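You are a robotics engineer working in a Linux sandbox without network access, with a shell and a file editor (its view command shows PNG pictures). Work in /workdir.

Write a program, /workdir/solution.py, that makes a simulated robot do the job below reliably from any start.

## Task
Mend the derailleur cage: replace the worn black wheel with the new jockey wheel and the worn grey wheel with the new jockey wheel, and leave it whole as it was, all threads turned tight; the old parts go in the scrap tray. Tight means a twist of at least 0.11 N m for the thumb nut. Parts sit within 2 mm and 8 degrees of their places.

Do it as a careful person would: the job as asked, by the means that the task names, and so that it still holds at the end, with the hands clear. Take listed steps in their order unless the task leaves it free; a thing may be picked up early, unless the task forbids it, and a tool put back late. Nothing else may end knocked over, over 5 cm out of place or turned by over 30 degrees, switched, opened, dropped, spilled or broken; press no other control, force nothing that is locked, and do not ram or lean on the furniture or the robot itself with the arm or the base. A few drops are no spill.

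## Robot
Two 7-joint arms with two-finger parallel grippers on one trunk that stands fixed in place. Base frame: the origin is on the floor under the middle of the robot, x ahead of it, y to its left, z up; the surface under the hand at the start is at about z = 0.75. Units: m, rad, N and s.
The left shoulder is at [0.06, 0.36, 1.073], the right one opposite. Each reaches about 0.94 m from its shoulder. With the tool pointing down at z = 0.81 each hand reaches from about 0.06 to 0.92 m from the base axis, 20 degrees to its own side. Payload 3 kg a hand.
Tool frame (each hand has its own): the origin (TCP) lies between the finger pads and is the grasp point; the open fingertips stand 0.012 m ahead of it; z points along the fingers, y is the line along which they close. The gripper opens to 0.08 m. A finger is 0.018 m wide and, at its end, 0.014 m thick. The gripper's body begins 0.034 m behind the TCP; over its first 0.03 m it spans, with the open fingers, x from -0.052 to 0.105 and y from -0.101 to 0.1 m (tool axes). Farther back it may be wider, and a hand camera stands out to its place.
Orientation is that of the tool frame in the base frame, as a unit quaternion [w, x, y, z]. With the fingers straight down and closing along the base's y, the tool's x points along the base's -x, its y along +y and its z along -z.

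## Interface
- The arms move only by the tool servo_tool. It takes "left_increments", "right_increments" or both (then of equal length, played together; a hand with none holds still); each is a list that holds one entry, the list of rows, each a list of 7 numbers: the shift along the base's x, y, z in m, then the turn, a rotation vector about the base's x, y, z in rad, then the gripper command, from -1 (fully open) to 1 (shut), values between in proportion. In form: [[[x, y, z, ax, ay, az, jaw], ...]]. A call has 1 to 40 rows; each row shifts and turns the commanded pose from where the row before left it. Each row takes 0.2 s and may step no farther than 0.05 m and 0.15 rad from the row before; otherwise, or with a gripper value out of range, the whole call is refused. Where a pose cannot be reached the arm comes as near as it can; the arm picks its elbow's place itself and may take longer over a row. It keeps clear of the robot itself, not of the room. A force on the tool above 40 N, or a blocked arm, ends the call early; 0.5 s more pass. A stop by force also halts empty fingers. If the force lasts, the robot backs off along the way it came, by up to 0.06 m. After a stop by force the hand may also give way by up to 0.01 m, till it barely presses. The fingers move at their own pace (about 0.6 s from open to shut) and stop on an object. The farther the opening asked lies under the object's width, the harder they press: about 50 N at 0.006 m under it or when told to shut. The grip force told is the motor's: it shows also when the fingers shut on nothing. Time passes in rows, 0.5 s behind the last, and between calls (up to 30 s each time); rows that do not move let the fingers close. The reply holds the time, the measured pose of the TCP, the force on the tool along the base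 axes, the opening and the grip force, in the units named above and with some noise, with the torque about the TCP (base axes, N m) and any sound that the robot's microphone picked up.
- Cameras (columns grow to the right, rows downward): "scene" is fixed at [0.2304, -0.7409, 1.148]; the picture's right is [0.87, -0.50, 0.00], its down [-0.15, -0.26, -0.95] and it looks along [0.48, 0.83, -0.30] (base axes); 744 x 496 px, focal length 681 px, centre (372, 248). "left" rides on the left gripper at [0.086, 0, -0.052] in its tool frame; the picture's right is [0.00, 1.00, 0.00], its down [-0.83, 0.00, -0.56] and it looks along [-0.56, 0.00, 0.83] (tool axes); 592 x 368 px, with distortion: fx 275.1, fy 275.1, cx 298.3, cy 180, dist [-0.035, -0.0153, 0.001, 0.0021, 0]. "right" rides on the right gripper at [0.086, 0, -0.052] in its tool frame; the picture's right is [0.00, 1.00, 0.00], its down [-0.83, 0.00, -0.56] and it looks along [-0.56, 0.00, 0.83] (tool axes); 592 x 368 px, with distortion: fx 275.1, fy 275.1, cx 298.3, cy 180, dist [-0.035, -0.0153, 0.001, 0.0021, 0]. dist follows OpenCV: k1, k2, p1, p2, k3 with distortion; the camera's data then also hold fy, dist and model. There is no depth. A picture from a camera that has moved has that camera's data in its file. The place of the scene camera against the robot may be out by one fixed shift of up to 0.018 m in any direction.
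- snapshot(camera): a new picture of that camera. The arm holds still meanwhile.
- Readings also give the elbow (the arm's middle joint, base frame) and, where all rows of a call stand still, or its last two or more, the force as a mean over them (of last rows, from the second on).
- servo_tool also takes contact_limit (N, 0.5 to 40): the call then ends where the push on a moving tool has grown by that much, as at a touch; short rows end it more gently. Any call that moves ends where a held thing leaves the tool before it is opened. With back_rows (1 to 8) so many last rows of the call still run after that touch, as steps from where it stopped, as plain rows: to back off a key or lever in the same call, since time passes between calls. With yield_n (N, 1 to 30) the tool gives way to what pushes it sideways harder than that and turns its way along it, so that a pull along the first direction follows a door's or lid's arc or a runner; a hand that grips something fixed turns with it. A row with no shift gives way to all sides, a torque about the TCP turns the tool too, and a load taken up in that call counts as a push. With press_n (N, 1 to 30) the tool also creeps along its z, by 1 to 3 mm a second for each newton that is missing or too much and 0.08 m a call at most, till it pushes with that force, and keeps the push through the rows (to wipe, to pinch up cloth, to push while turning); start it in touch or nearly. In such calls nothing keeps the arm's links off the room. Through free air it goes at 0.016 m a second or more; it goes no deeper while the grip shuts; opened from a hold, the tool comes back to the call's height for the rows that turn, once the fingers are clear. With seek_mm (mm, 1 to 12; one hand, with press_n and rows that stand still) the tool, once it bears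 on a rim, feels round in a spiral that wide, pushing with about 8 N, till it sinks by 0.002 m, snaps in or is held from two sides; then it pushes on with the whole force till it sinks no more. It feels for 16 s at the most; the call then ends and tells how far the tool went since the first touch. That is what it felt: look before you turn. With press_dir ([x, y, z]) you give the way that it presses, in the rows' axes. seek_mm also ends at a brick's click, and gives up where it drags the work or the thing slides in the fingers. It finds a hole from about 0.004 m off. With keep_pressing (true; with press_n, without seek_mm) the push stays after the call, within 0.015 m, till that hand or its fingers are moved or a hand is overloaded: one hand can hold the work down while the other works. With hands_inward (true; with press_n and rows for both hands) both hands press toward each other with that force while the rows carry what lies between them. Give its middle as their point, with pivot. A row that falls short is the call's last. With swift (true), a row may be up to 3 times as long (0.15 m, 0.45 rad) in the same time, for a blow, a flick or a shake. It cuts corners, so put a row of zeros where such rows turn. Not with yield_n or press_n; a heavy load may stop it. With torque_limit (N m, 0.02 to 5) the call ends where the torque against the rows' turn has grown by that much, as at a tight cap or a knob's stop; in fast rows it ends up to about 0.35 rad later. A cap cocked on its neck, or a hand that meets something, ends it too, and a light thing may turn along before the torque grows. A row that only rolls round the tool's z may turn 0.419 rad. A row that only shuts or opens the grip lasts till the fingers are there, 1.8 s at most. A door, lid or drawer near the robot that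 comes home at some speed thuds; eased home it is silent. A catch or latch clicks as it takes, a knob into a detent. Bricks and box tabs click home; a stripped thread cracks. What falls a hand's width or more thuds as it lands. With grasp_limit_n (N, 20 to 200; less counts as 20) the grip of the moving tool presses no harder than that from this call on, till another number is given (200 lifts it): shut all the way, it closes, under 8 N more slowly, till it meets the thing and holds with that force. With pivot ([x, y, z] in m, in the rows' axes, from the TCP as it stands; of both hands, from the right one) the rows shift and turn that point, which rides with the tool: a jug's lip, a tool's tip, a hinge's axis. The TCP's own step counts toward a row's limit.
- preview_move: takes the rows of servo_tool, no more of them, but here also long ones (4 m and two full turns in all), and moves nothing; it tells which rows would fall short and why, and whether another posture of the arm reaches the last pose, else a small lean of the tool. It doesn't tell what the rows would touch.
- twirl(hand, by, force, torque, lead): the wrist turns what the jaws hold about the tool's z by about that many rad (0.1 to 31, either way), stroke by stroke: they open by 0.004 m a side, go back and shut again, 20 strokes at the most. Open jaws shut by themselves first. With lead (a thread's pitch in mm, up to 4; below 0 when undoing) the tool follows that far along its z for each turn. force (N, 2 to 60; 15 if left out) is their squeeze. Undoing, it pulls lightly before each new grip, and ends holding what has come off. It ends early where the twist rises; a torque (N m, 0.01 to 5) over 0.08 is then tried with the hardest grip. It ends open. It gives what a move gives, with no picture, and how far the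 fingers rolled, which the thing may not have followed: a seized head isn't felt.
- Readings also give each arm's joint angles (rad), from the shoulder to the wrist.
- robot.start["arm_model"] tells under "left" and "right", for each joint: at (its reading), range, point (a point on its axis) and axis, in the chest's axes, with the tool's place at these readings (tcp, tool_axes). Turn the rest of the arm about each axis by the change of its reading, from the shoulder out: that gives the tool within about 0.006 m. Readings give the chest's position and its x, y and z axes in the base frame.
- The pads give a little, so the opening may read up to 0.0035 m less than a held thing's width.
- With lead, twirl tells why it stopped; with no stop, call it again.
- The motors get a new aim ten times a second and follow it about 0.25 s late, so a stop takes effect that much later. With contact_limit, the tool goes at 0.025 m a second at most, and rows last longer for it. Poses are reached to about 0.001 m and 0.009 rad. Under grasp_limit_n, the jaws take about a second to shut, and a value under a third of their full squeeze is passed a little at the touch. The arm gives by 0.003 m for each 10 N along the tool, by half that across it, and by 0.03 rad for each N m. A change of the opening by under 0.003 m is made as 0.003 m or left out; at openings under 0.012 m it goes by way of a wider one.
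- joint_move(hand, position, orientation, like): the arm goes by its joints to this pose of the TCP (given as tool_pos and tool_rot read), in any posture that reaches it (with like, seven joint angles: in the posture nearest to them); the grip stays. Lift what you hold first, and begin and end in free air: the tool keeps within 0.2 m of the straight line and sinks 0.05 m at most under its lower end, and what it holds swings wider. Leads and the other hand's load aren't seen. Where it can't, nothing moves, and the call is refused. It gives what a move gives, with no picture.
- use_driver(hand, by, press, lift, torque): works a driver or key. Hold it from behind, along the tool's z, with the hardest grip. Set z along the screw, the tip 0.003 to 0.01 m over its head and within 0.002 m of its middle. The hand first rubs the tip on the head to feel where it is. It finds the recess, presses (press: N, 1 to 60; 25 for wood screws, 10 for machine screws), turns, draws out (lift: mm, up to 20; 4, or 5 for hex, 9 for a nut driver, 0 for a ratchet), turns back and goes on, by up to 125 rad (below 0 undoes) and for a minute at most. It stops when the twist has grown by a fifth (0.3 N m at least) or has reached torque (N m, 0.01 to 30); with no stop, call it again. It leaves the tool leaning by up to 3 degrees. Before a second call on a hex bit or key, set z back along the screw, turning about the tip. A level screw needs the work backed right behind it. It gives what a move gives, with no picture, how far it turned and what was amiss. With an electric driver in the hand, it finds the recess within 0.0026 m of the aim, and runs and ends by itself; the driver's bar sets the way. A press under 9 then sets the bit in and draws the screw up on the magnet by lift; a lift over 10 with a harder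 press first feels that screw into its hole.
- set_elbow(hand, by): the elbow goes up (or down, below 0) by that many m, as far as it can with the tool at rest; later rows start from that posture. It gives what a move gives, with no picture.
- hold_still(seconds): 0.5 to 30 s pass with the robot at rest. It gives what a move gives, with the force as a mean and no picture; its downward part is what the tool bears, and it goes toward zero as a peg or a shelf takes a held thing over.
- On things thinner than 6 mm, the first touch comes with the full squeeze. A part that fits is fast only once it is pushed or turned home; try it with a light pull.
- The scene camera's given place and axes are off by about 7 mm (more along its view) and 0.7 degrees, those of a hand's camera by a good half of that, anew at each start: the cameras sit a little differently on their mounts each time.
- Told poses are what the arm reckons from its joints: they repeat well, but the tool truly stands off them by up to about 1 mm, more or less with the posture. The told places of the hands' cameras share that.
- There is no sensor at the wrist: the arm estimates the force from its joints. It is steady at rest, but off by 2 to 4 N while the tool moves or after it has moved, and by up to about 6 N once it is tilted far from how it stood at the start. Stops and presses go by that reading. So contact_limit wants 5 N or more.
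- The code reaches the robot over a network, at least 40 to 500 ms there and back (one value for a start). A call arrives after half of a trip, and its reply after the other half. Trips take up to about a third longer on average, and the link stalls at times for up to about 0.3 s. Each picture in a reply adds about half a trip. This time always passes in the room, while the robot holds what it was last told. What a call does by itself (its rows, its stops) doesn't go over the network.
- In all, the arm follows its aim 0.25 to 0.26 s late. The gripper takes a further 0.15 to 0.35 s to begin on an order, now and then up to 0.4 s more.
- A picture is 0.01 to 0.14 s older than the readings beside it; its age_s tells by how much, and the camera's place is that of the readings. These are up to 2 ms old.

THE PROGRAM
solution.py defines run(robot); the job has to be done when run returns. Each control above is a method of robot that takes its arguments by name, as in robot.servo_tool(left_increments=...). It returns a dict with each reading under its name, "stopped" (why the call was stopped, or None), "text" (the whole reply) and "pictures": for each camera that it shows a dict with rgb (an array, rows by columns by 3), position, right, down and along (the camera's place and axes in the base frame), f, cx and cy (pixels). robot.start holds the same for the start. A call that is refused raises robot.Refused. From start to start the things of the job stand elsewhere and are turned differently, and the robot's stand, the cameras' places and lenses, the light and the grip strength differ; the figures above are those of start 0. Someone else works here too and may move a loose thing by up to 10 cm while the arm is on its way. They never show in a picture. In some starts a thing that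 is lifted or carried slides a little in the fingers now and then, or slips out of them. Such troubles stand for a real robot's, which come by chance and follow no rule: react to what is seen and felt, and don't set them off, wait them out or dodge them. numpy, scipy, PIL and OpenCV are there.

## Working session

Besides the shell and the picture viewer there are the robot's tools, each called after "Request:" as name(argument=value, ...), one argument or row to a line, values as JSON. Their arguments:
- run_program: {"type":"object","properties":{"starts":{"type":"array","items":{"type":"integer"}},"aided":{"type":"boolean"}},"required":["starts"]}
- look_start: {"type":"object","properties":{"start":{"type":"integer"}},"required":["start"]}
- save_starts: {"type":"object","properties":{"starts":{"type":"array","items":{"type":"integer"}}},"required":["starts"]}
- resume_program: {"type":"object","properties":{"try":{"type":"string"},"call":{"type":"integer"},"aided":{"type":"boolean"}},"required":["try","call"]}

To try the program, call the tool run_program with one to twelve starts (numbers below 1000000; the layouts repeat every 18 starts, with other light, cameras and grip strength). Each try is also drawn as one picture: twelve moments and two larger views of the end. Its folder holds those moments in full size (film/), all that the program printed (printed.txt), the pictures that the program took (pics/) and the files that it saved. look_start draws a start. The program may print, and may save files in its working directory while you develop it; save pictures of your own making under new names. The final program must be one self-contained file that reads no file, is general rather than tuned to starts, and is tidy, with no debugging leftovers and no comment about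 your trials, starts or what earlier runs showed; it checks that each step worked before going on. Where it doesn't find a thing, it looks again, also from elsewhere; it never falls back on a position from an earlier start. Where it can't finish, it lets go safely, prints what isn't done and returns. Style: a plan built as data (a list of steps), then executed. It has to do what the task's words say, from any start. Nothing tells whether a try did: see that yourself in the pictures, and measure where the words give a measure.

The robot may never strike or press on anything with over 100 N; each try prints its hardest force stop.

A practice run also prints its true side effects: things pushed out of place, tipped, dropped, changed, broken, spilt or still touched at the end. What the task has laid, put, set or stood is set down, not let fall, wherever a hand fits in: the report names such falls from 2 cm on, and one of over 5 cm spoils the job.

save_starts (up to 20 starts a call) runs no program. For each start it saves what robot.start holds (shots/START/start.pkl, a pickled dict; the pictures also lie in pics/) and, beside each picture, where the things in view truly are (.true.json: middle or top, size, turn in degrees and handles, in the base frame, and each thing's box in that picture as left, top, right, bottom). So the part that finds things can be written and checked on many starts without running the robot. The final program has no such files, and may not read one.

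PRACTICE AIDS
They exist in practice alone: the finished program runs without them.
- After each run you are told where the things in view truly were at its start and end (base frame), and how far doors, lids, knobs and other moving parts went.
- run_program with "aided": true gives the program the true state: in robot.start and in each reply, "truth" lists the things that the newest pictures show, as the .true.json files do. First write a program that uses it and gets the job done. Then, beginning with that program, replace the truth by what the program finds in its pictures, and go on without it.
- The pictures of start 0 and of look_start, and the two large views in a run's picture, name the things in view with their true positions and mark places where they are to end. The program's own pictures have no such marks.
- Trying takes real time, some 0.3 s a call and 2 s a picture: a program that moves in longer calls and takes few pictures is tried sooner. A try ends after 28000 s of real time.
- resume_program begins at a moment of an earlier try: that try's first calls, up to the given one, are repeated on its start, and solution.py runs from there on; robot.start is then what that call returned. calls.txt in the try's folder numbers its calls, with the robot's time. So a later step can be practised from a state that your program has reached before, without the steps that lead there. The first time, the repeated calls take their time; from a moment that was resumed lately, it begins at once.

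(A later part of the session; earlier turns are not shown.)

Request:
run_program(
  starts=[0,4,15,10,14,3],
  aided=true,
)

```text
start 0: the program ran to its end; ended at 229 s after 106 calls; force stops 0; side effects: dr nut is still touched; picture: runs/006_start0/film.png
truly, at the start (base frame, m): rear derailleur middle [0.669, 0.159, 0.789], turned -77.0 degrees; new jockey wheel middle [0.641, 0.465, 0.771], turned -81.0 degrees; new jockey wheel middle [0.654, 0.374, 0.771], turned -81.0 degrees; cage plate middle [0.669, 0.159, 0.817], turned -77.0 degrees; thumb nut middle [0.661, 0.195, 0.823], turned -77.0 degrees; thumb nut middle [0.677, 0.123, 0.823], turned -77.0 degrees; worn black wheel middle [0.661, 0.194, 0.81], turned -77.0 degrees; worn grey wheel middle [0.678, 0.122, 0.81], turned -77.0 degrees; scrap tray top [0.536, -0.055, 0.754], turned -83.0 degrees; derailleur leaflet middle [0.788, -0.223, 0.883], turned -86.0 degrees; scrap tray middle [0.536, -0.055, 0.764], turned -83.0 degrees; jockey wheel board middle [0.563, 0.408, 0.76], turned -81.0 degrees; pliers middle [0.823, 0.035, 0.755], turned -83.0 degrees; pliers handle middle [0.831, 0.039, 0.755], turned to -0.0 degrees (shut -6.0, open 32.0); box spanner middle [0.825, 0.132, 0.767], turned -66.0 degrees
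truly, at the end (base frame, m): rear derailleur middle [0.67, 0.163, 0.789], turned -78.0 degrees; new jockey wheel middle [0.641, 0.465, 0.771], turned -81.0 degrees; new jockey wheel middle [0.654, 0.374, 0.771], turned -81.0 degrees; cage plate middle [0.67, 0.163, 0.817], turned -78.0 degrees; thumb nut middle [0.663, 0.199, 0.825], turned 160.0 degrees; thumb nut middle [0.678, 0.126, 0.823], turned -78.0 degrees; worn black wheel middle [0.663, 0.198, 0.81], turned -78.0 degrees; worn grey wheel middle [0.678, 0.126, 0.81], turned -78.0 degrees; scrap tray top [0.536, -0.055, 0.754], turned -83.0 degrees; box spanner middle [0.825, 0.132, 0.767], turned -66.0 degrees; jockey wheel board middle [0.563, 0.408, 0.76], turned -81.0 degrees; pliers handle middle [0.831, 0.039, 0.755], turned to -0.0 degrees (shut -6.0, open 32.0); pliers middle [0.823, 0.035, 0.755], turned -83.0 degrees; scrap tray middle [0.536, -0.055, 0.764], turned -83.0 degrees; crank bolt middle [0.954, 0.163, 0.761], turned -83.0 degrees; ninth length of chain middle [0.966, 0.312, 0.754], turned to -0.0 degrees (shut -100.0, open 100.0)
truly, parts that move: pliers handle turns from -6 (shut) to 32 (open) degrees: -0 at the start, -0 to -0 on the way, -0 at the end; ninth length of chain turns from -100 (shut) to 100 (open) degrees: -0 at the start, -0 to -0 on the way, -0 at the end

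start 4: the program ran to its end; ended at 270 s after 149 calls; force stops 0; side effects: dr nut is still touched; picture: runs/006_start4/film.png
truly, at the start (base frame, m): rear derailleur middle [0.572, 0.203, 0.789], turned -113.0 degrees; new jockey wheel middle [0.616, 0.495, 0.771], turned -78.0 degrees; new jockey wheel middle [0.634, 0.404, 0.771], turned -78.0 degrees; cage plate middle [0.572, 0.203, 0.817], turned -113.0 degrees; thumb nut middle [0.586, 0.237, 0.823], turned -113.0 degrees; thumb nut middle [0.557, 0.169, 0.823], turned -113.0 degrees; worn black wheel middle [0.586, 0.237, 0.81], turned -113.0 degrees; worn grey wheel middle [0.557, 0.168, 0.81], turned -113.0 degrees; scrap tray top [0.541, -0.036, 0.754], turned -82.0 degrees; scrap tray middle [0.541, -0.036, 0.764], turned -82.0 degrees; jockey wheel board middle [0.542, 0.433, 0.76], turned -78.0 degrees; derailleur leaflet middle [0.752, -0.199, 0.883], turned -83.0 degrees
truly, at the end (base frame, m): rear derailleur middle [0.57, 0.206, 0.789], turned -111.0 degrees; new jockey wheel middle [0.616, 0.495, 0.771], turned -78.0 degrees; new jockey wheel middle [0.634, 0.404, 0.771], turned -78.0 degrees; cage plate middle [0.57, 0.206, 0.817], turned -111.0 degrees; thumb nut middle [0.584, 0.241, 0.827], turned 4.0 degrees; thumb nut middle [0.557, 0.172, 0.823], turned -111.0 degrees; worn black wheel middle [0.584, 0.24, 0.81], turned -112.0 degrees; worn grey wheel middle [0.557, 0.171, 0.81], turned -112.0 degrees; scrap tray top [0.541, -0.036, 0.754], turned -82.0 degrees; jockey wheel board middle [0.542, 0.433, 0.76], turned -78.0 degrees; box spanner middle [0.826, 0.156, 0.767], turned -64.0 degrees; scrap tray middle [0.541, -0.036, 0.764], turned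 -82.0 degrees; pliers middle [0.827, 0.059, 0.755], turned -82.0 degrees; crank bolt middle [0.955, 0.191, 0.761], turned -82.0 degrees; ninth length of chain middle [0.964, 0.34, 0.754], turned to -0.0 degrees (shut -100.0, open 100.0); eighth length of chain middle [0.954, 0.389, 0.754], turned to 0.0 degrees (shut -100.0, open 100.0)
truly, parts that move: spare pedal platform turns from 0 (shut) to 360 (open) degrees: 0 at the start, 0 to 0 on the way, 0 at the end; pliers handle turns from -6 (shut) to 32 (open) degrees: -0 at the start, -0 to -0 on the way, -0 at the end; ninth length of chain turns from -100 (shut) to 100 (open) degrees: -0 at the start, -0 to -0 on the way, -0 at the end; eighth length of chain turns from -100 (shut) to 100 (open) degrees: 0 at the start, 0 to 0 on the way, 0 at the end

start 15: the program ran to its end; ended at 267 s after 129 calls; force stops 0; side effects: none; picture: runs/006_start15/film.png
truly, at the start (base frame, m): rear derailleur middle [0.66, 0.181, 0.789], turned -137.0 degrees; new jockey wheel middle [0.641, 0.447, 0.771], turned -85.0 degrees; new jockey wheel middle [0.649, 0.355, 0.771], turned -85.0 degrees; cage plate middle [0.661, 0.181, 0.817], turned -137.0 degrees; thumb nut middle [0.688, 0.206, 0.823], turned -137.0 degrees; thumb nut middle [0.633, 0.156, 0.823], turned -137.0 degrees; worn black wheel middle [0.687, 0.206, 0.81], turned -137.0 degrees; worn grey wheel middle [0.633, 0.155, 0.81], turned -137.0 degrees; scrap tray top [0.601, -0.03, 0.754], turned -78.0 degrees; scrap tray middle [0.601, -0.03, 0.764], turned -78.0 degrees; jockey wheel board middle [0.56, 0.394, 0.76], turned -85.0 degrees; derailleur leaflet middle [0.873, -0.196, 0.883], turned -77.0 degrees
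truly, at the end (base frame, m): rear derailleur middle [0.688, 0.166, 0.789], turned -152.0 degrees; new jockey wheel middle [0.641, 0.447, 0.771], turned -85.0 degrees; new jockey wheel middle [0.649, 0.355, 0.771], turned -85.0 degrees; cage plate middle [0.688, 0.166, 0.817], turned -153.0 degrees; thumb nut middle [0.721, 0.183, 0.826], turned 163.0 degrees; thumb nut middle [0.656, 0.149, 0.823], turned -153.0 degrees; worn black wheel middle [0.72, 0.183, 0.81], turned -152.0 degrees; worn grey wheel middle [0.655, 0.149, 0.81], turned -152.0 degrees; scrap tray top [0.601, -0.03, 0.754], turned -78.0 degrees; box spanner middle [0.871, 0.184, 0.767], turned -60.0 degrees; jockey wheel board middle [0.56, 0.394, 0.76], turned -85.0 degrees; pliers handle middle [0.885, 0.092, 0.755], turned to -0.0 degrees (shut -6.0, open 32.0); pliers middle [0.879, 0.087, 0.755], turned -78.0 degrees; scrap tray middle [0.601, -0.03, 0.764], turned -78.0 degrees; crank bolt middle [0.997, 0.227, 0.761], turned -78.0 degrees; ninth length of chain middle [0.995, 0.377, 0.754], turned to -0.0 degrees (shut -100.0, open 100.0)
truly, parts that move: pliers handle turns from -6 (shut) to 32 (open) degrees: -0 at the start, -0 to -0 on the way, -0 at the end; ninth length of chain turns from -100 (shut) to 100 (open) degrees: -0 at the start, -0 to -0 on the way, -0 at the end

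start 10: the program ran to its end; ended at 314 s after 151 calls; force stops 0; side effects: dr wheel is still touched; picture: runs/006_start10/film.png
truly, at the start (base frame, m): rear derailleur middle [0.625, 0.093, 0.789], turned -96.0 degrees; new jockey wheel middle [0.651, 0.426, 0.771], turned -87.0 degrees; new jockey wheel middle [0.657, 0.333, 0.771], turned -87.0 degrees; cage plate middle [0.625, 0.093, 0.817], turned -96.0 degrees; thumb nut middle [0.629, 0.13, 0.823], turned -96.0 degrees; thumb nut middle [0.621, 0.056, 0.823], turned -96.0 degrees; worn black wheel middle [0.629, 0.129, 0.81], turned -96.0 degrees; worn grey wheel middle [0.621, 0.056, 0.81], turned -96.0 degrees; scrap tray top [0.605, -0.097, 0.754], turned -80.0 degrees; jockey wheel board middle [0.569, 0.375, 0.76], turned -87.0 degrees; scrap tray middle [0.605, -0.097, 0.764], turned -80.0 degrees; derailleur leaflet middle [0.851, -0.275, 0.883], turned -85.0 degrees
truly, at the end (base frame, m): rear derailleur middle [0.625, 0.093, 0.789], turned -96.0 degrees; new jockey wheel middle [0.626, 0.094, 0.863], turned 177.0 degrees; new jockey wheel middle [0.657, 0.333, 0.771], turned -87.0 degrees; cage plate middle [0.517, 0.372, 0.772], turned -87.0 degrees; thumb nut middle [0.468, 0.42, 0.764], turned 111.0 degrees; thumb nut middle [0.47, 0.319, 0.764], turned 114.0 degrees; worn black wheel middle [0.629, 0.129, 0.81], turned -97.0 degrees; worn grey wheel middle [0.621, 0.056, 0.81], turned -96.0 degrees; scrap tray top [0.605, -0.097, 0.754], turned -80.0 degrees; scrap tray middle [0.605, -0.097, 0.764], turned -80.0 degrees; box spanner middle [0.882, 0.106, 0.767], turned -62.0 degrees; pliers handle middle [0.894, 0.014, 0.755], turned to -0.0 degrees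 (shut -6.0, open 32.0); pliers middle [0.887, 0.009, 0.755], turned -80.0 degrees; jockey wheel board middle [0.569, 0.375, 0.76], turned -87.0 degrees; crank bolt middle [1.01, 0.145, 0.761], turned -80.0 degrees; derailleur leaflet middle [0.851, -0.275, 0.883], turned -85.0 degrees
truly, parts that move: pliers handle turns from -6 (shut) to 32 (open) degrees: -0 at the start, -0 to -0 on the way, -0 at the end; second length of chain turns from -100 (shut) to 100 (open) degrees: -0 at the start, -0 to -0 on the way, -0 at the end; third length of chain turns from -100 (shut) to 100 (open) degrees: -0 at the start, -0 to -0 on the way, -0 at the end; derailleur cage turns from 0 (shut) to 70 (open) degrees: -0 at the start, -0 to -0 on the way, -0 at the end; fourth length of chain turns from -100 (shut) to 100 (open) degrees: 0 at the start, 0 to 0 on the way, 0 at the end; fifth length of chain turns from -100 (shut) to 100 (open) degrees: -0 at the start, -0 to -0 on the way, -0 at the end; seventeenth length of chain turns from -100 (shut) to 100 (open) degrees: 0 at the start, 0 to 0 on the way, 0 at the end

start 14: the program ran to its end; ended at 346 s after 148 calls; force stops 1, the hardest at 40 N; side effects: dr wheel is still touched; picture: runs/006_start14/film.png
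truly, at the start (base frame, m): rear derailleur middle [0.664, 0.168, 0.789], turned -149.0 degrees; new jockey wheel middle [0.608, 0.47, 0.771], turned -81.0 degrees; new jockey wheel middle [0.623, 0.379, 0.771], turned -81.0 degrees; cage plate middle [0.665, 0.168, 0.817], turned -149.0 degrees; thumb nut middle [0.696, 0.187, 0.823], turned -149.0 degrees; thumb nut middle [0.633, 0.149, 0.823], turned -149.0 degrees; worn black wheel middle [0.696, 0.187, 0.81], turned -149.0 degrees; worn grey wheel middle [0.632, 0.148, 0.81], turned -149.0 degrees; scrap tray top [0.585, -0.086, 0.754], turned -77.0 degrees; jockey wheel board middle [0.532, 0.411, 0.76], turned -81.0 degrees; scrap tray middle [0.585, -0.086, 0.764], turned -77.0 degrees; derailleur leaflet middle [0.827, -0.228, 0.883], turned -74.0 degrees; pliers handle middle [0.868, 0.039, 0.755], turned to -0.0 degrees (shut -6.0, open 32.0); pliers middle [0.861, 0.033, 0.755], turned -77.0 degrees; box spanner middle [0.852, 0.13, 0.767], turned -60.0 degrees; derailleur cage middle [0.777, 0.704, 0.876], turned to -0.0 degrees (shut 0.0, open 70.0)
truly, at the end (base frame, m): rear derailleur middle [0.664, 0.169, 0.789], turned -149.0 degrees; new jockey wheel middle [0.666, 0.169, 0.863], turned -50.0 degrees; new jockey wheel middle [0.623, 0.379, 0.771], turned -81.0 degrees; worn black wheel middle [0.696, 0.188, 0.81], turned -149.0 degrees; worn grey wheel middle [0.632, 0.149, 0.81], turned -149.0 degrees; scrap tray top [0.585, -0.086, 0.754], turned -77.0 degrees; box spanner middle [0.852, 0.13, 0.767], turned -60.0 degrees; pliers handle middle [0.868, 0.039, 0.755], turned to -0.0 degrees (shut -6.0, open 32.0); pliers middle [0.861, 0.033, 0.755], turned -77.0 degrees; scrap tray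 middle [0.585, -0.086, 0.764], turned -77.0 degrees; jockey wheel board middle [0.532, 0.411, 0.76], turned -81.0 degrees; crank bolt middle [0.978, 0.175, 0.761], turned -77.0 degrees; wire offcut middle [0.994, 0.083, 0.752], turned -77.0 degrees; ninth length of chain middle [0.974, 0.325, 0.754], turned to -0.0 degrees (shut -100.0, open 100.0); broken spoke middle [0.998, 0.058, 0.751], turned -77.0 degrees; eighth length of chain middle [0.96, 0.373, 0.754], turned to 0.0 degrees (shut -100.0, open 100.0)
truly, parts that move: pliers handle turns from -6 (shut) to 32 (open) degrees: -0 at the start, -0 to -0 on the way, -0 at the end; derailleur cage turns from 0 (shut) to 70 (open) degrees: -0 at the start, -0 to -0 on the way, -0 at the end; ninth length of chain turns from -100 (shut) to 100 (open) degrees: -0 at the start, -0 to -0 on the way, -0 at the end; second length of chain turns from -100 (shut) to 100 (open) degrees: -0 at the start, -0 to -0 on the way, -0 at the end; third length of chain turns from -100 (shut) to 100 (open) degrees: -0 at the start, -0 to -0 on the way, -0 at the end; fourth length of chain turns from -100 (shut) to 100 (open) degrees: 0 at the start, 0 to 0 on the way, 0 at the end; eighteenth length of chain turns from -100 (shut) to 100 (open) degrees: 0 at the start, 0 to 0 on the way, 0 at the end; nineteenth length of chain turns from -100 (shut) to 100 (open) degrees: 0 at the start, 0 to 0 on the way, 0 at the end

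start 3: the program ran to its end; ended at 211 s after 115 calls; force stops 0; side effects: none; picture: runs/006_start3/film.png
truly, at the start (base frame, m): rear derailleur middle [0.657, 0.102, 0.789], turned -163.0 degrees; new jockey wheel middle [0.715, 0.352, 0.771], turned -93.0 degrees; new jockey wheel middle [0.711, 0.259, 0.771], turned -93.0 degrees; cage plate middle [0.657, 0.102, 0.817], turned -163.0 degrees; thumb nut middle [0.692, 0.112, 0.823], turned -163.0 degrees; thumb nut middle [0.621, 0.091, 0.823], turned -163.0 degrees; worn black wheel middle [0.692, 0.112, 0.81], turned -163.0 degrees; worn grey wheel middle [0.621, 0.091, 0.81], turned -163.0 degrees; scrap tray top [0.61, -0.139, 0.754], turned -86.0 degrees; scrap tray middle [0.61, -0.139, 0.764], turned -86.0 degrees; jockey wheel board middle [0.628, 0.31, 0.76], turned -93.0 degrees; derailleur leaflet middle [0.842, -0.34, 0.883], turned -90.0 degrees; pliers handle middle [0.908, -0.058, 0.755], turned to -0.0 degrees (shut -6.0, open 32.0); pliers middle [0.901, -0.062, 0.755], turned -86.0 degrees
truly, at the end (base frame, m): rear derailleur middle [0.657, 0.102, 0.789], turned -163.0 degrees; new jockey wheel middle [0.715, 0.352, 0.771], turned -93.0 degrees; new jockey wheel middle [0.711, 0.259, 0.771], turned -93.0 degrees; cage plate middle [0.657, 0.102, 0.817], turned -163.0 degrees; thumb nut middle [0.692, 0.112, 0.823], turned -163.0 degrees; thumb nut middle [0.621, 0.091, 0.823], turned -163.0 degrees; worn black wheel middle [0.692, 0.112, 0.81], turned -163.0 degrees; worn grey wheel middle [0.621, 0.091, 0.81], turned -163.0 degrees; scrap tray top [0.61, -0.139, 0.754], turned -86.0 degrees; jockey wheel board middle [0.628, 0.31, 0.76], turned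 -93.0 degrees; box spanner middle [0.906, 0.035, 0.767], turned -68.0 degrees; pliers handle middle [0.908, -0.058, 0.755], turned to -0.0 degrees (shut -6.0, open 32.0); pliers middle [0.901, -0.062, 0.755], turned -86.0 degrees; scrap tray middle [0.61, -0.139, 0.764], turned -86.0 degrees; eighth length of chain middle [1.049, 0.259, 0.754], turned to 0.0 degrees (shut -100.0, open 100.0); ninth length of chain middle [1.056, 0.209, 0.754], turned to -0.0 degrees (shut -100.0, open 100.0)
truly, parts that move: pliers handle turns from -6 (shut) to 32 (open) degrees: -0 at the start, -0 to -0 on the way, -0 at the end; ninth length of chain turns from -100 (shut) to 100 (open) degrees: -0 at the start, -0 to -0 on the way, -0 at the end; eighth length of chain turns from -100 (shut) to 100 (open) degrees: 0 at the start, 0 to 0 on the way, 0 at the end; tenth length of chain turns from -100 (shut) to 100 (open) degrees: -0 at the start, -0 to -0 on the way, -0 at the end; seventh length of chain turns from -100 (shut) to 100 (open) degrees: 0 at the start, 0 to 0 on the way, 0 at the end; eleventh length of chain turns from -100 (shut) to 100 (open) degrees: 0 at the start, 0 to 0 on the way, 0 at the end
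```

```bash
cd /workdir; ls; ls runs; cat solution.py | head -300
```

```text
__pycache__
g0.py
g1.py
g2.py
g3.py
g4.py
g5.py
mont.py
pics
runs
shots
solution.py
src
start0
tmp
vis0.py
xlib.py
002_start0
003_start0
004_start0
004_start4
005_start0
005_start10
005_start4
006_start0
006_start10
006_start14
006_start15
006_start3
006_start4
import sys; sys.path.insert(0,'/workdir')
from xlib import *
def run(robot):
    out=sys.stdout; sys.stdout=open('log.txt','w')
    try: exp(robot)
    finally: sys.stdout.flush(); sys.stdout=out
def exp(robot):
    x=X(robot)
    which={0.4233:0,0.4744:4,0.516:10,0.4988:14,0.5564:3,0.5143:15}
    S=which[min(which,key=lambda k:abs(k-x.p[0]))]
    def j7(): return x.r['left_joint angles'][6]
    def roll(a): x.rows(roll_rows(a,x.jaw),tag='roll')
    def stopped():
        if x.r['stopped']: x.sync()
    nuts=[np.array(t['centre']) for t in x.T('thumb nut')]
    b=x.T('jockey wheel board')[0]; bc=np.array(b['centre']); by=np.radians(b['yaw'])
    B=lambda u,v,z: np.array([*(bc[:2]+Rz(by)[:2,:2]@[u,v]),z])
    pl=x.T('cage plate')[0]; pc=np.array(pl['centre']); py=np.radians(pl['yaw'])
    rp=np.array(robot.start['right_tool_pos']); d=np.array([0.35,-0.45,1.1])-rp
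    robot.servo_tool(right_increments=[[[*map(float,d/12),0,0,0,-1]]*12])
    op=jaw_of(0.027)
    def undo(n):
        x.move([n[0],n[1],0.87],DOWN,w=0.03)
        roll(-3.0-j7())
        x.move([n[0],n[1],0.8312],step=0.01,still=2)
        for i in range(9):
            x.rows([[0]*6+[1]]+roll_rows(4.8,1)+[[0]*6+[1]],tag='turn',grasp_limit_n=200)
            if i<8: x.rows([[0]*6+[op]]+roll_rows(-4.8,op)+[[0,0,0.0006,0,0,0,op]],tag='back')
        x.snap(); x.tell('thumb nut','rear derailleur')
    def trials(name,offs,up):
        home=x.pos(); cmd=x.p.copy(); R=x.R.copy()
        print('HOME',home)
        for o in offs:
            x.move(x.p+[0,0,up+0.004-(x.p[2]-cmd[2])],step=0.004,tag='up')
            d=R@np.array([o[0],o[1],0])*1e-3; RR=Rz(np.radians(o[2]))@R
            x.move(home+d+[0,0,up],RR,still=1,tag='over')
            print('TRY',name,o,'actual off',np.round(R.T@(x.pos()-home)*1e3,1))
            x.move(home+d+[0,0,-0.003],contact_limit=6,step=0.003,tag='down'); stopped()
            print('   got',np.round(R.T@(x.pos()-home)*1e3,1))
            if x.pos()[2]-home[2]>0.0015:
                x.rows([[0]*6+[1]]*3,press_n=6,seek_mm=4,tag='seek'); x.sync()
                print('   seek got',np.round(R.T@(x.pos()-home)*1e3,1))
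            x.snap(); x.tell(name,'rear derailleur')
            if x.pos()[2]-home[2]<0.0015: home[:2]=x.pos()[:2]
        return home
    def tq():
        x.call('hold_still',seconds=0.6)
    if S==3:
        rng=np.random.default_rng(0)
        for i in range(6):
            t=pc+[*rng.uniform(-.05,.05,2),0.06]; R=yawR(rng.uniform(-1,1))
            x.move(t+[0,0,0.02],R); x.move(t,step=0.01,still=1); print('A plain',np.round((x.pos()-t)*1e3,1))
            for j in range(2):
                e=x.pos()-t; x.rows([[*(-e),0,0,0,x.jaw],[0]*6+[x.jaw]]); print('A corr',np.round((x.pos()-t)*1e3,1))
            x.move(x.p+[0,0,-0.008],step=0.003,contact_limit=6); print('A down',np.round((x.pos()-t)*1e3,1))
            x.move(t+[0.02,0.02,0.02]); x.move(t,step=0.01)
            pts=[np.array([np.cos(2.4*k),np.sin(2.4*k),0])*r for k,r in enumerate([.004,.0035,.003,.0024,.0018,.0012,.0007,0,0])]
            x.rows([[*(b-a),0,0,0,x.jaw] for a,b in zip([np.zeros(3)]+pts,pts)]); print('B dither',np.round((x.pos()-t)*1e3,1))
            x.move(x.p+[0,0,-0.008],step=0.003,contact_limit=6); print('B down',np.round((x.pos()-t)*1e3,1))
            x.move(t+[0.02,0.02,0.02]); x.move(t,step=0.01)
            for j in range(3):
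                e=x.pos()-t if j else np.zeros(3); s=np.array([0.003,0.003,0.005])
                x.rows([[*(s-e),0,0,0,x.jaw],[0]*6+[x.jaw],[-s[0],-s[1],0,0,0,0,x.jaw],[0,0,-s[2],0,0,0,x.jaw],[0]*6+[x.jaw]]); print('C loop',np.round((x.pos()-t)*1e3,1))
            x.move(x.p+[0,0,-0.008],step=0.003,contact_limit=6); print('C down',np.round((x.pos()-t)*1e3,1))
        # lean test
        for t,lean in [((0.912,0.196,0.85),0.6),((0.86,0.15,0.85),0.35),((0.83,0.2,0.82),0.0)]:
            az=np.arctan2(t[1]-.36,t[0]-.06)
            x.move([0.7,0.2,0.9],yawR(az)); roll(-1.5); roll(-1.64); x.move(t,Rz(az)@Ry(-lean)@yawR(-np.pi),still=2); print(x.r['text']); x.snap(); x.snap('scene')
            x.move([0.7,0.2,0.9],yawR(az-np.pi)); roll(3.14)
    elif S in(0,4,15):
        undo(nuts[0])
        x.rows([[0]*6+[op]]+roll_rows(-1.0,op)+[[0]*6+[1]]*2,tag='regrip')
        trials('thumb nut',[(0,0,0),(0.8,0,0),(0,1.3,0),(-1.8,0,0),(0,-2.5,0)] if S!=15 else [(0,0,0)],0.007)
        x.move(x.p+[0,0,-0.0005]); x.move(w=0.027); x.snap(); x.tell('thumb nut'); roll(1.5-j7())
        z0=x.p[2]
        for i in range(12):
            x.rows([[0]*6+[1],[0,0,-0.0006,0,0,0,1]]+roll_rows(-4.5,1)+[[0]*6+[1]],tag='on',torque_limit=0.06 if S!=15 else 0.1,grasp_limit_n=20)
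            st=x.r['stopped']
            if st: x.sync()
            x.snap(); x.tell('thumb nut','rear derailleur')
            x.move(w=0.027); roll(1.5-j7())
            if st and i>5: break
        for t in ([0.13,0.2,0.3] if S==0 else [0.15] if S==4 else []):
            x.call('twirl',hand='left',by=3,lead=0.8,torque=t,force=20); x.sync(); x.jaw=op; x.snap(); x.tell('thumb nut','rear derailleur')
        x.move(x.p,w=0.027); roll(0.5-j7())
        tq(); x.move(w=0,grasp_limit_n=200,still=2); tq()
        for t in ([0.1,0.15,0.2,0.25,0.3,0.4,0.6] if S!=0 else []):
            x.rows([[0,0,0,0,0,-0.02,1]]*30,torque_limit=t,tag=f'tight {t}'); stopped(); tq(); x.snap(); x.tell('thumb nut','rear derailleur')
            x.move(w=0.027); tq(); x.move(w=0,still=1); tq()
        for i in range(14):
            x.rows([[0,0,0,0,0,0.015,1],[0]*6+[1],[0]*6+[1]],tag='loosen'); 
        x.snap(); x.tell('thumb nut','rear derailleur')
    else:
        for k,n in enumerate(nuts):
            undo(n)
            x.move(x.p+[0,0,0.025],step=0.005); roll(0.3-j7())
            p=B(-0.05+0.1*k,-0.1,0.80)
            x.move([p[0],p[1],0.85],DOWN); x.move([p[0],p[1],0.78],step=0.02)
            x.move([p[0],p[1],0.76],contact_limit=5,step=0.002); x.sync(); x.move(w=0.035); x.move(x.p+[0,0,0.03]); x.snap(); x.tell('thumb nut'); x.move(x.p+[0,0,0.06])
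        R=yawR(perp_yaw(py,-0.5))
        x.move([pc[0],pc[1],0.85],R,w=0.03); x.snap(); pc=np.array(x.T('cage plate')[0]['centre'])
        x.move([pc[0],pc[1],0.8235],step=0.01); x.move(w=0,still=2)
        trials('cage plate',[(0,0,0),(0.8,0,0),(0,1.3,0),(0,0,1.5),(-1.8,0,0),(0,-2,1)],0.014)
        x.move(x.p+[0,0,0.04],step=0.005)
        p=B(0,-0.052,0.86); R2=yawR(perp_yaw(by,perp_yaw(py,-0.5)))
        x.move(p,R2); x.snap(); x.move([p[0],p[1],0.785])
        x.move([p[0],p[1],0.765],contact_limit=5,step=0.002); x.sync(); x.move(w=0.035); x.move(x.p+[0,0,0.03]); x.snap(); x.tell('cage plate'); x.move(x.p+[0,0,0.06])
        x.move([pc[0],pc[1],0.87],R,w=0.065); x.snap()
        w=np.array(x.T('worn black wheel')[0]['centre'])
        x.move([w[0],w[1],0.85]); x.move([w[0],w[1],0.8175],step=0.01); x.move(w=0,still=2)
        trials('worn black wheel',[(0,0,0),(0.8,0,0),(0,1.3,0),(-1.8,0,0),(0,-2.5,0),(3.2,0,0)],0.024)
        x.move(w=0.06); x.move(x.p+[0,0,0.06])
        w=np.array(x.T('new jockey wheel')[0]['centre']) if x.T('new jockey wheel') else B(0.046,0.084,0.771)
        x.move([w[0],w[1],0.87],DOWN); x.move([w[0],w[1],0.81]); x.snap(); x.move([w[0],w[1],0.778],step=0.01); x.move(w=0,still=2); x.snap()
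        x.move(x.p+[0,0,0.02],step=0.004,contact_limit=15); x.snap(); x.move(x.p+[0,0,0.06]); x.snap(); x.move([pc[0],pc[1],0.87],R); x.snap(); x.tell('new jockey wheel')
    x.save()
```

```bash
cd /workdir; cat xlib.py; cat src/10_geom.py
```

```text
import numpy as np, time, os, pickle
from scipy.spatial.transform import Rotation as Rot
def quat_R(q): return Rot.from_quat([q[1],q[2],q[3],q[0]]).as_matrix()
T0=time.time()
np.set_printoptions(suppress=True,linewidth=200)
DOWN=np.diag([-1.,1,-1])
def Rz(a): return Rot.from_rotvec([0,0,a]).as_matrix()
def Ry(a): return Rot.from_rotvec([0,a,0]).as_matrix()
def Rx(a): return Rot.from_rotvec([a,0,0]).as_matrix()
def jaw_of(w): return float(np.clip(1-2*w/0.08,-1,1))
class X:
    def __init__(s,robot,hand='left'):
        s.robot=robot; s.h=hand; s.r=robot.start; s.log=[]; s.truth=robot.start.get('truth',[])
        s.sync(); s.jaw=jaw_of(s.r[hand+'_gripper_width']) if s.r[hand+'_finger_force']<3 else 1.0
    def sync(s):
        s.p=s.pos(); s.R=s.rot()
    def pos(s): return np.array(s.r[s.h+'_tool_pos'])
    def rot(s): return quat_R(s.r[s.h+'_tool_rot'])
    def show(s,tag):
        r=s.r;h=s.h
        std=('time_s','left_','right_','chest ','left joints','right joints')
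        extra=[l for l in r['text'].split('\n') if not l.startswith(std)]
        print(tag,'rt',int(time.time()-T0),'t',r['time_s'],'p',r[h+'_tool_pos'],'err',np.round((s.pos()-s.p)*1e3,1),'rerr',np.round(Rot.from_matrix(s.rot()@s.R.T).as_rotvec(),3),'F',r[h+'_force'],'T',r[h+'_wrist_torque'],'w',r[h+'_gripper_width'],r[h+'_finger_force'],'j7',r[h+'_joint angles'][6],r['stopped'],extra,flush=True)
    def rows(s,rows,tag='rows',**k):
        s.r=s.robot.servo_tool(**{s.h+'_increments':[[[float(v) for v in r] for r in rows]]},**k)
        for r in rows:
            s.p=s.p+np.array(r[:3]); s.R=Rot.from_rotvec(r[3:6]).as_matrix()@s.R; s.jaw=r[6]
        s.show(tag); return s.r
    def move(s,p=None,R=None,w=None,step=0.03,still=0,tag='move',**k):
        p=s.p if p is None else np.array(p); R=s.R if R is None else R
        jaw=s.jaw if w is None else jaw_of(w)
        d=p-s.p; v=Rot.from_matrix(R@s.R.T).as_rotvec()
        n=int(max(1,np.ceil(np.linalg.norm(d)/step),np.ceil(np.linalg.norm(v)/0.13)))
        return s.rows([[*(d/n),*(v/n),jaw]]*n+[[0]*6+[jaw]]*still,tag=tag,**k)
    def call(s,name,**k):
        s.r=getattr(s.robot,name)(**k); s.show(name+str(k)); return s.r
    def snap(s,c=None,tag=''):
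        r=s.robot.snapshot(camera=c or s.h); s.truth=r.get('truth',[])
        s.log.append(dict(tag=tag,pic=r['pictures'][c or s.h],truth=s.truth,reading={k:v for k,v in s.r.items() if k not in('truth','pictures')}))
        return r
    def T(s,name): return [t for t in s.truth if t['name']==name and 'centre' in t]
    def tell(s,*names):
        for n in names:
            for t in s.T(n): print('   TRUTH',n,t['centre'],t['yaw'],t['tilt'],t['foot_top_z'])
    def save(s): pickle.dump(s.log,open('log.pkl','wb'))
def yawR(a): return Rz(a)@DOWN
def wrap(a): return (a+np.pi)%(2*np.pi)-np.pi
def roll_rows(a,jaw,mx=0.41):
    n=int(np.ceil(abs(a)/mx)); return [[0,0,0,0,0,a/n,jaw]]*n
def perp_yaw(axis_yaw,near=0.0):
    # tool x along axis
    c=[axis_yaw+k*np.pi for k in range(-3,4)]
    return min(c,key=lambda a:abs(a-near))
# ---------------------------------------------------------------- poses

def pose(position=(0, 0, 0), turn=(0, 0, 0)):
    """A 4 x 4 pose from a position and a rotation vector."""
    m = np.eye(4)
    m[:3, :3] = Rotation.from_rotvec(turn).as_matrix()
    m[:3, 3] = position
    return m


def level(x, y, z, yaw=0.0):
    return pose((x, y, z), (0, 0, yaw))


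def yaw_of(m):
    return float(np.arctan2(m[1, 0], m[0, 0]))


def tilt_of(m):
    return float(np.arccos(min(1.0, abs(m[2, 2]))))


def turn_of(m):
    return Rotation.from_matrix(m[:3, :3]).as_rotvec()


def carry(m, points):
    return np.asarray(points, float) @ m[:3, :3].T + m[:3, 3]


def raised(m, dz):
    return pose((0, 0, dz)) @ m


def apart(a, b):
    """Level distance between two poses."""
    return float(np.linalg.norm(a[:2, 3] - b[:2, 3]))


def wrap(angle, period=2 * np.pi):
    return (angle + period / 2) % period - period / 2


def box(x, y, z):
    return np.array([(a, b, c) for a in x for b in y for c in z], float)
```

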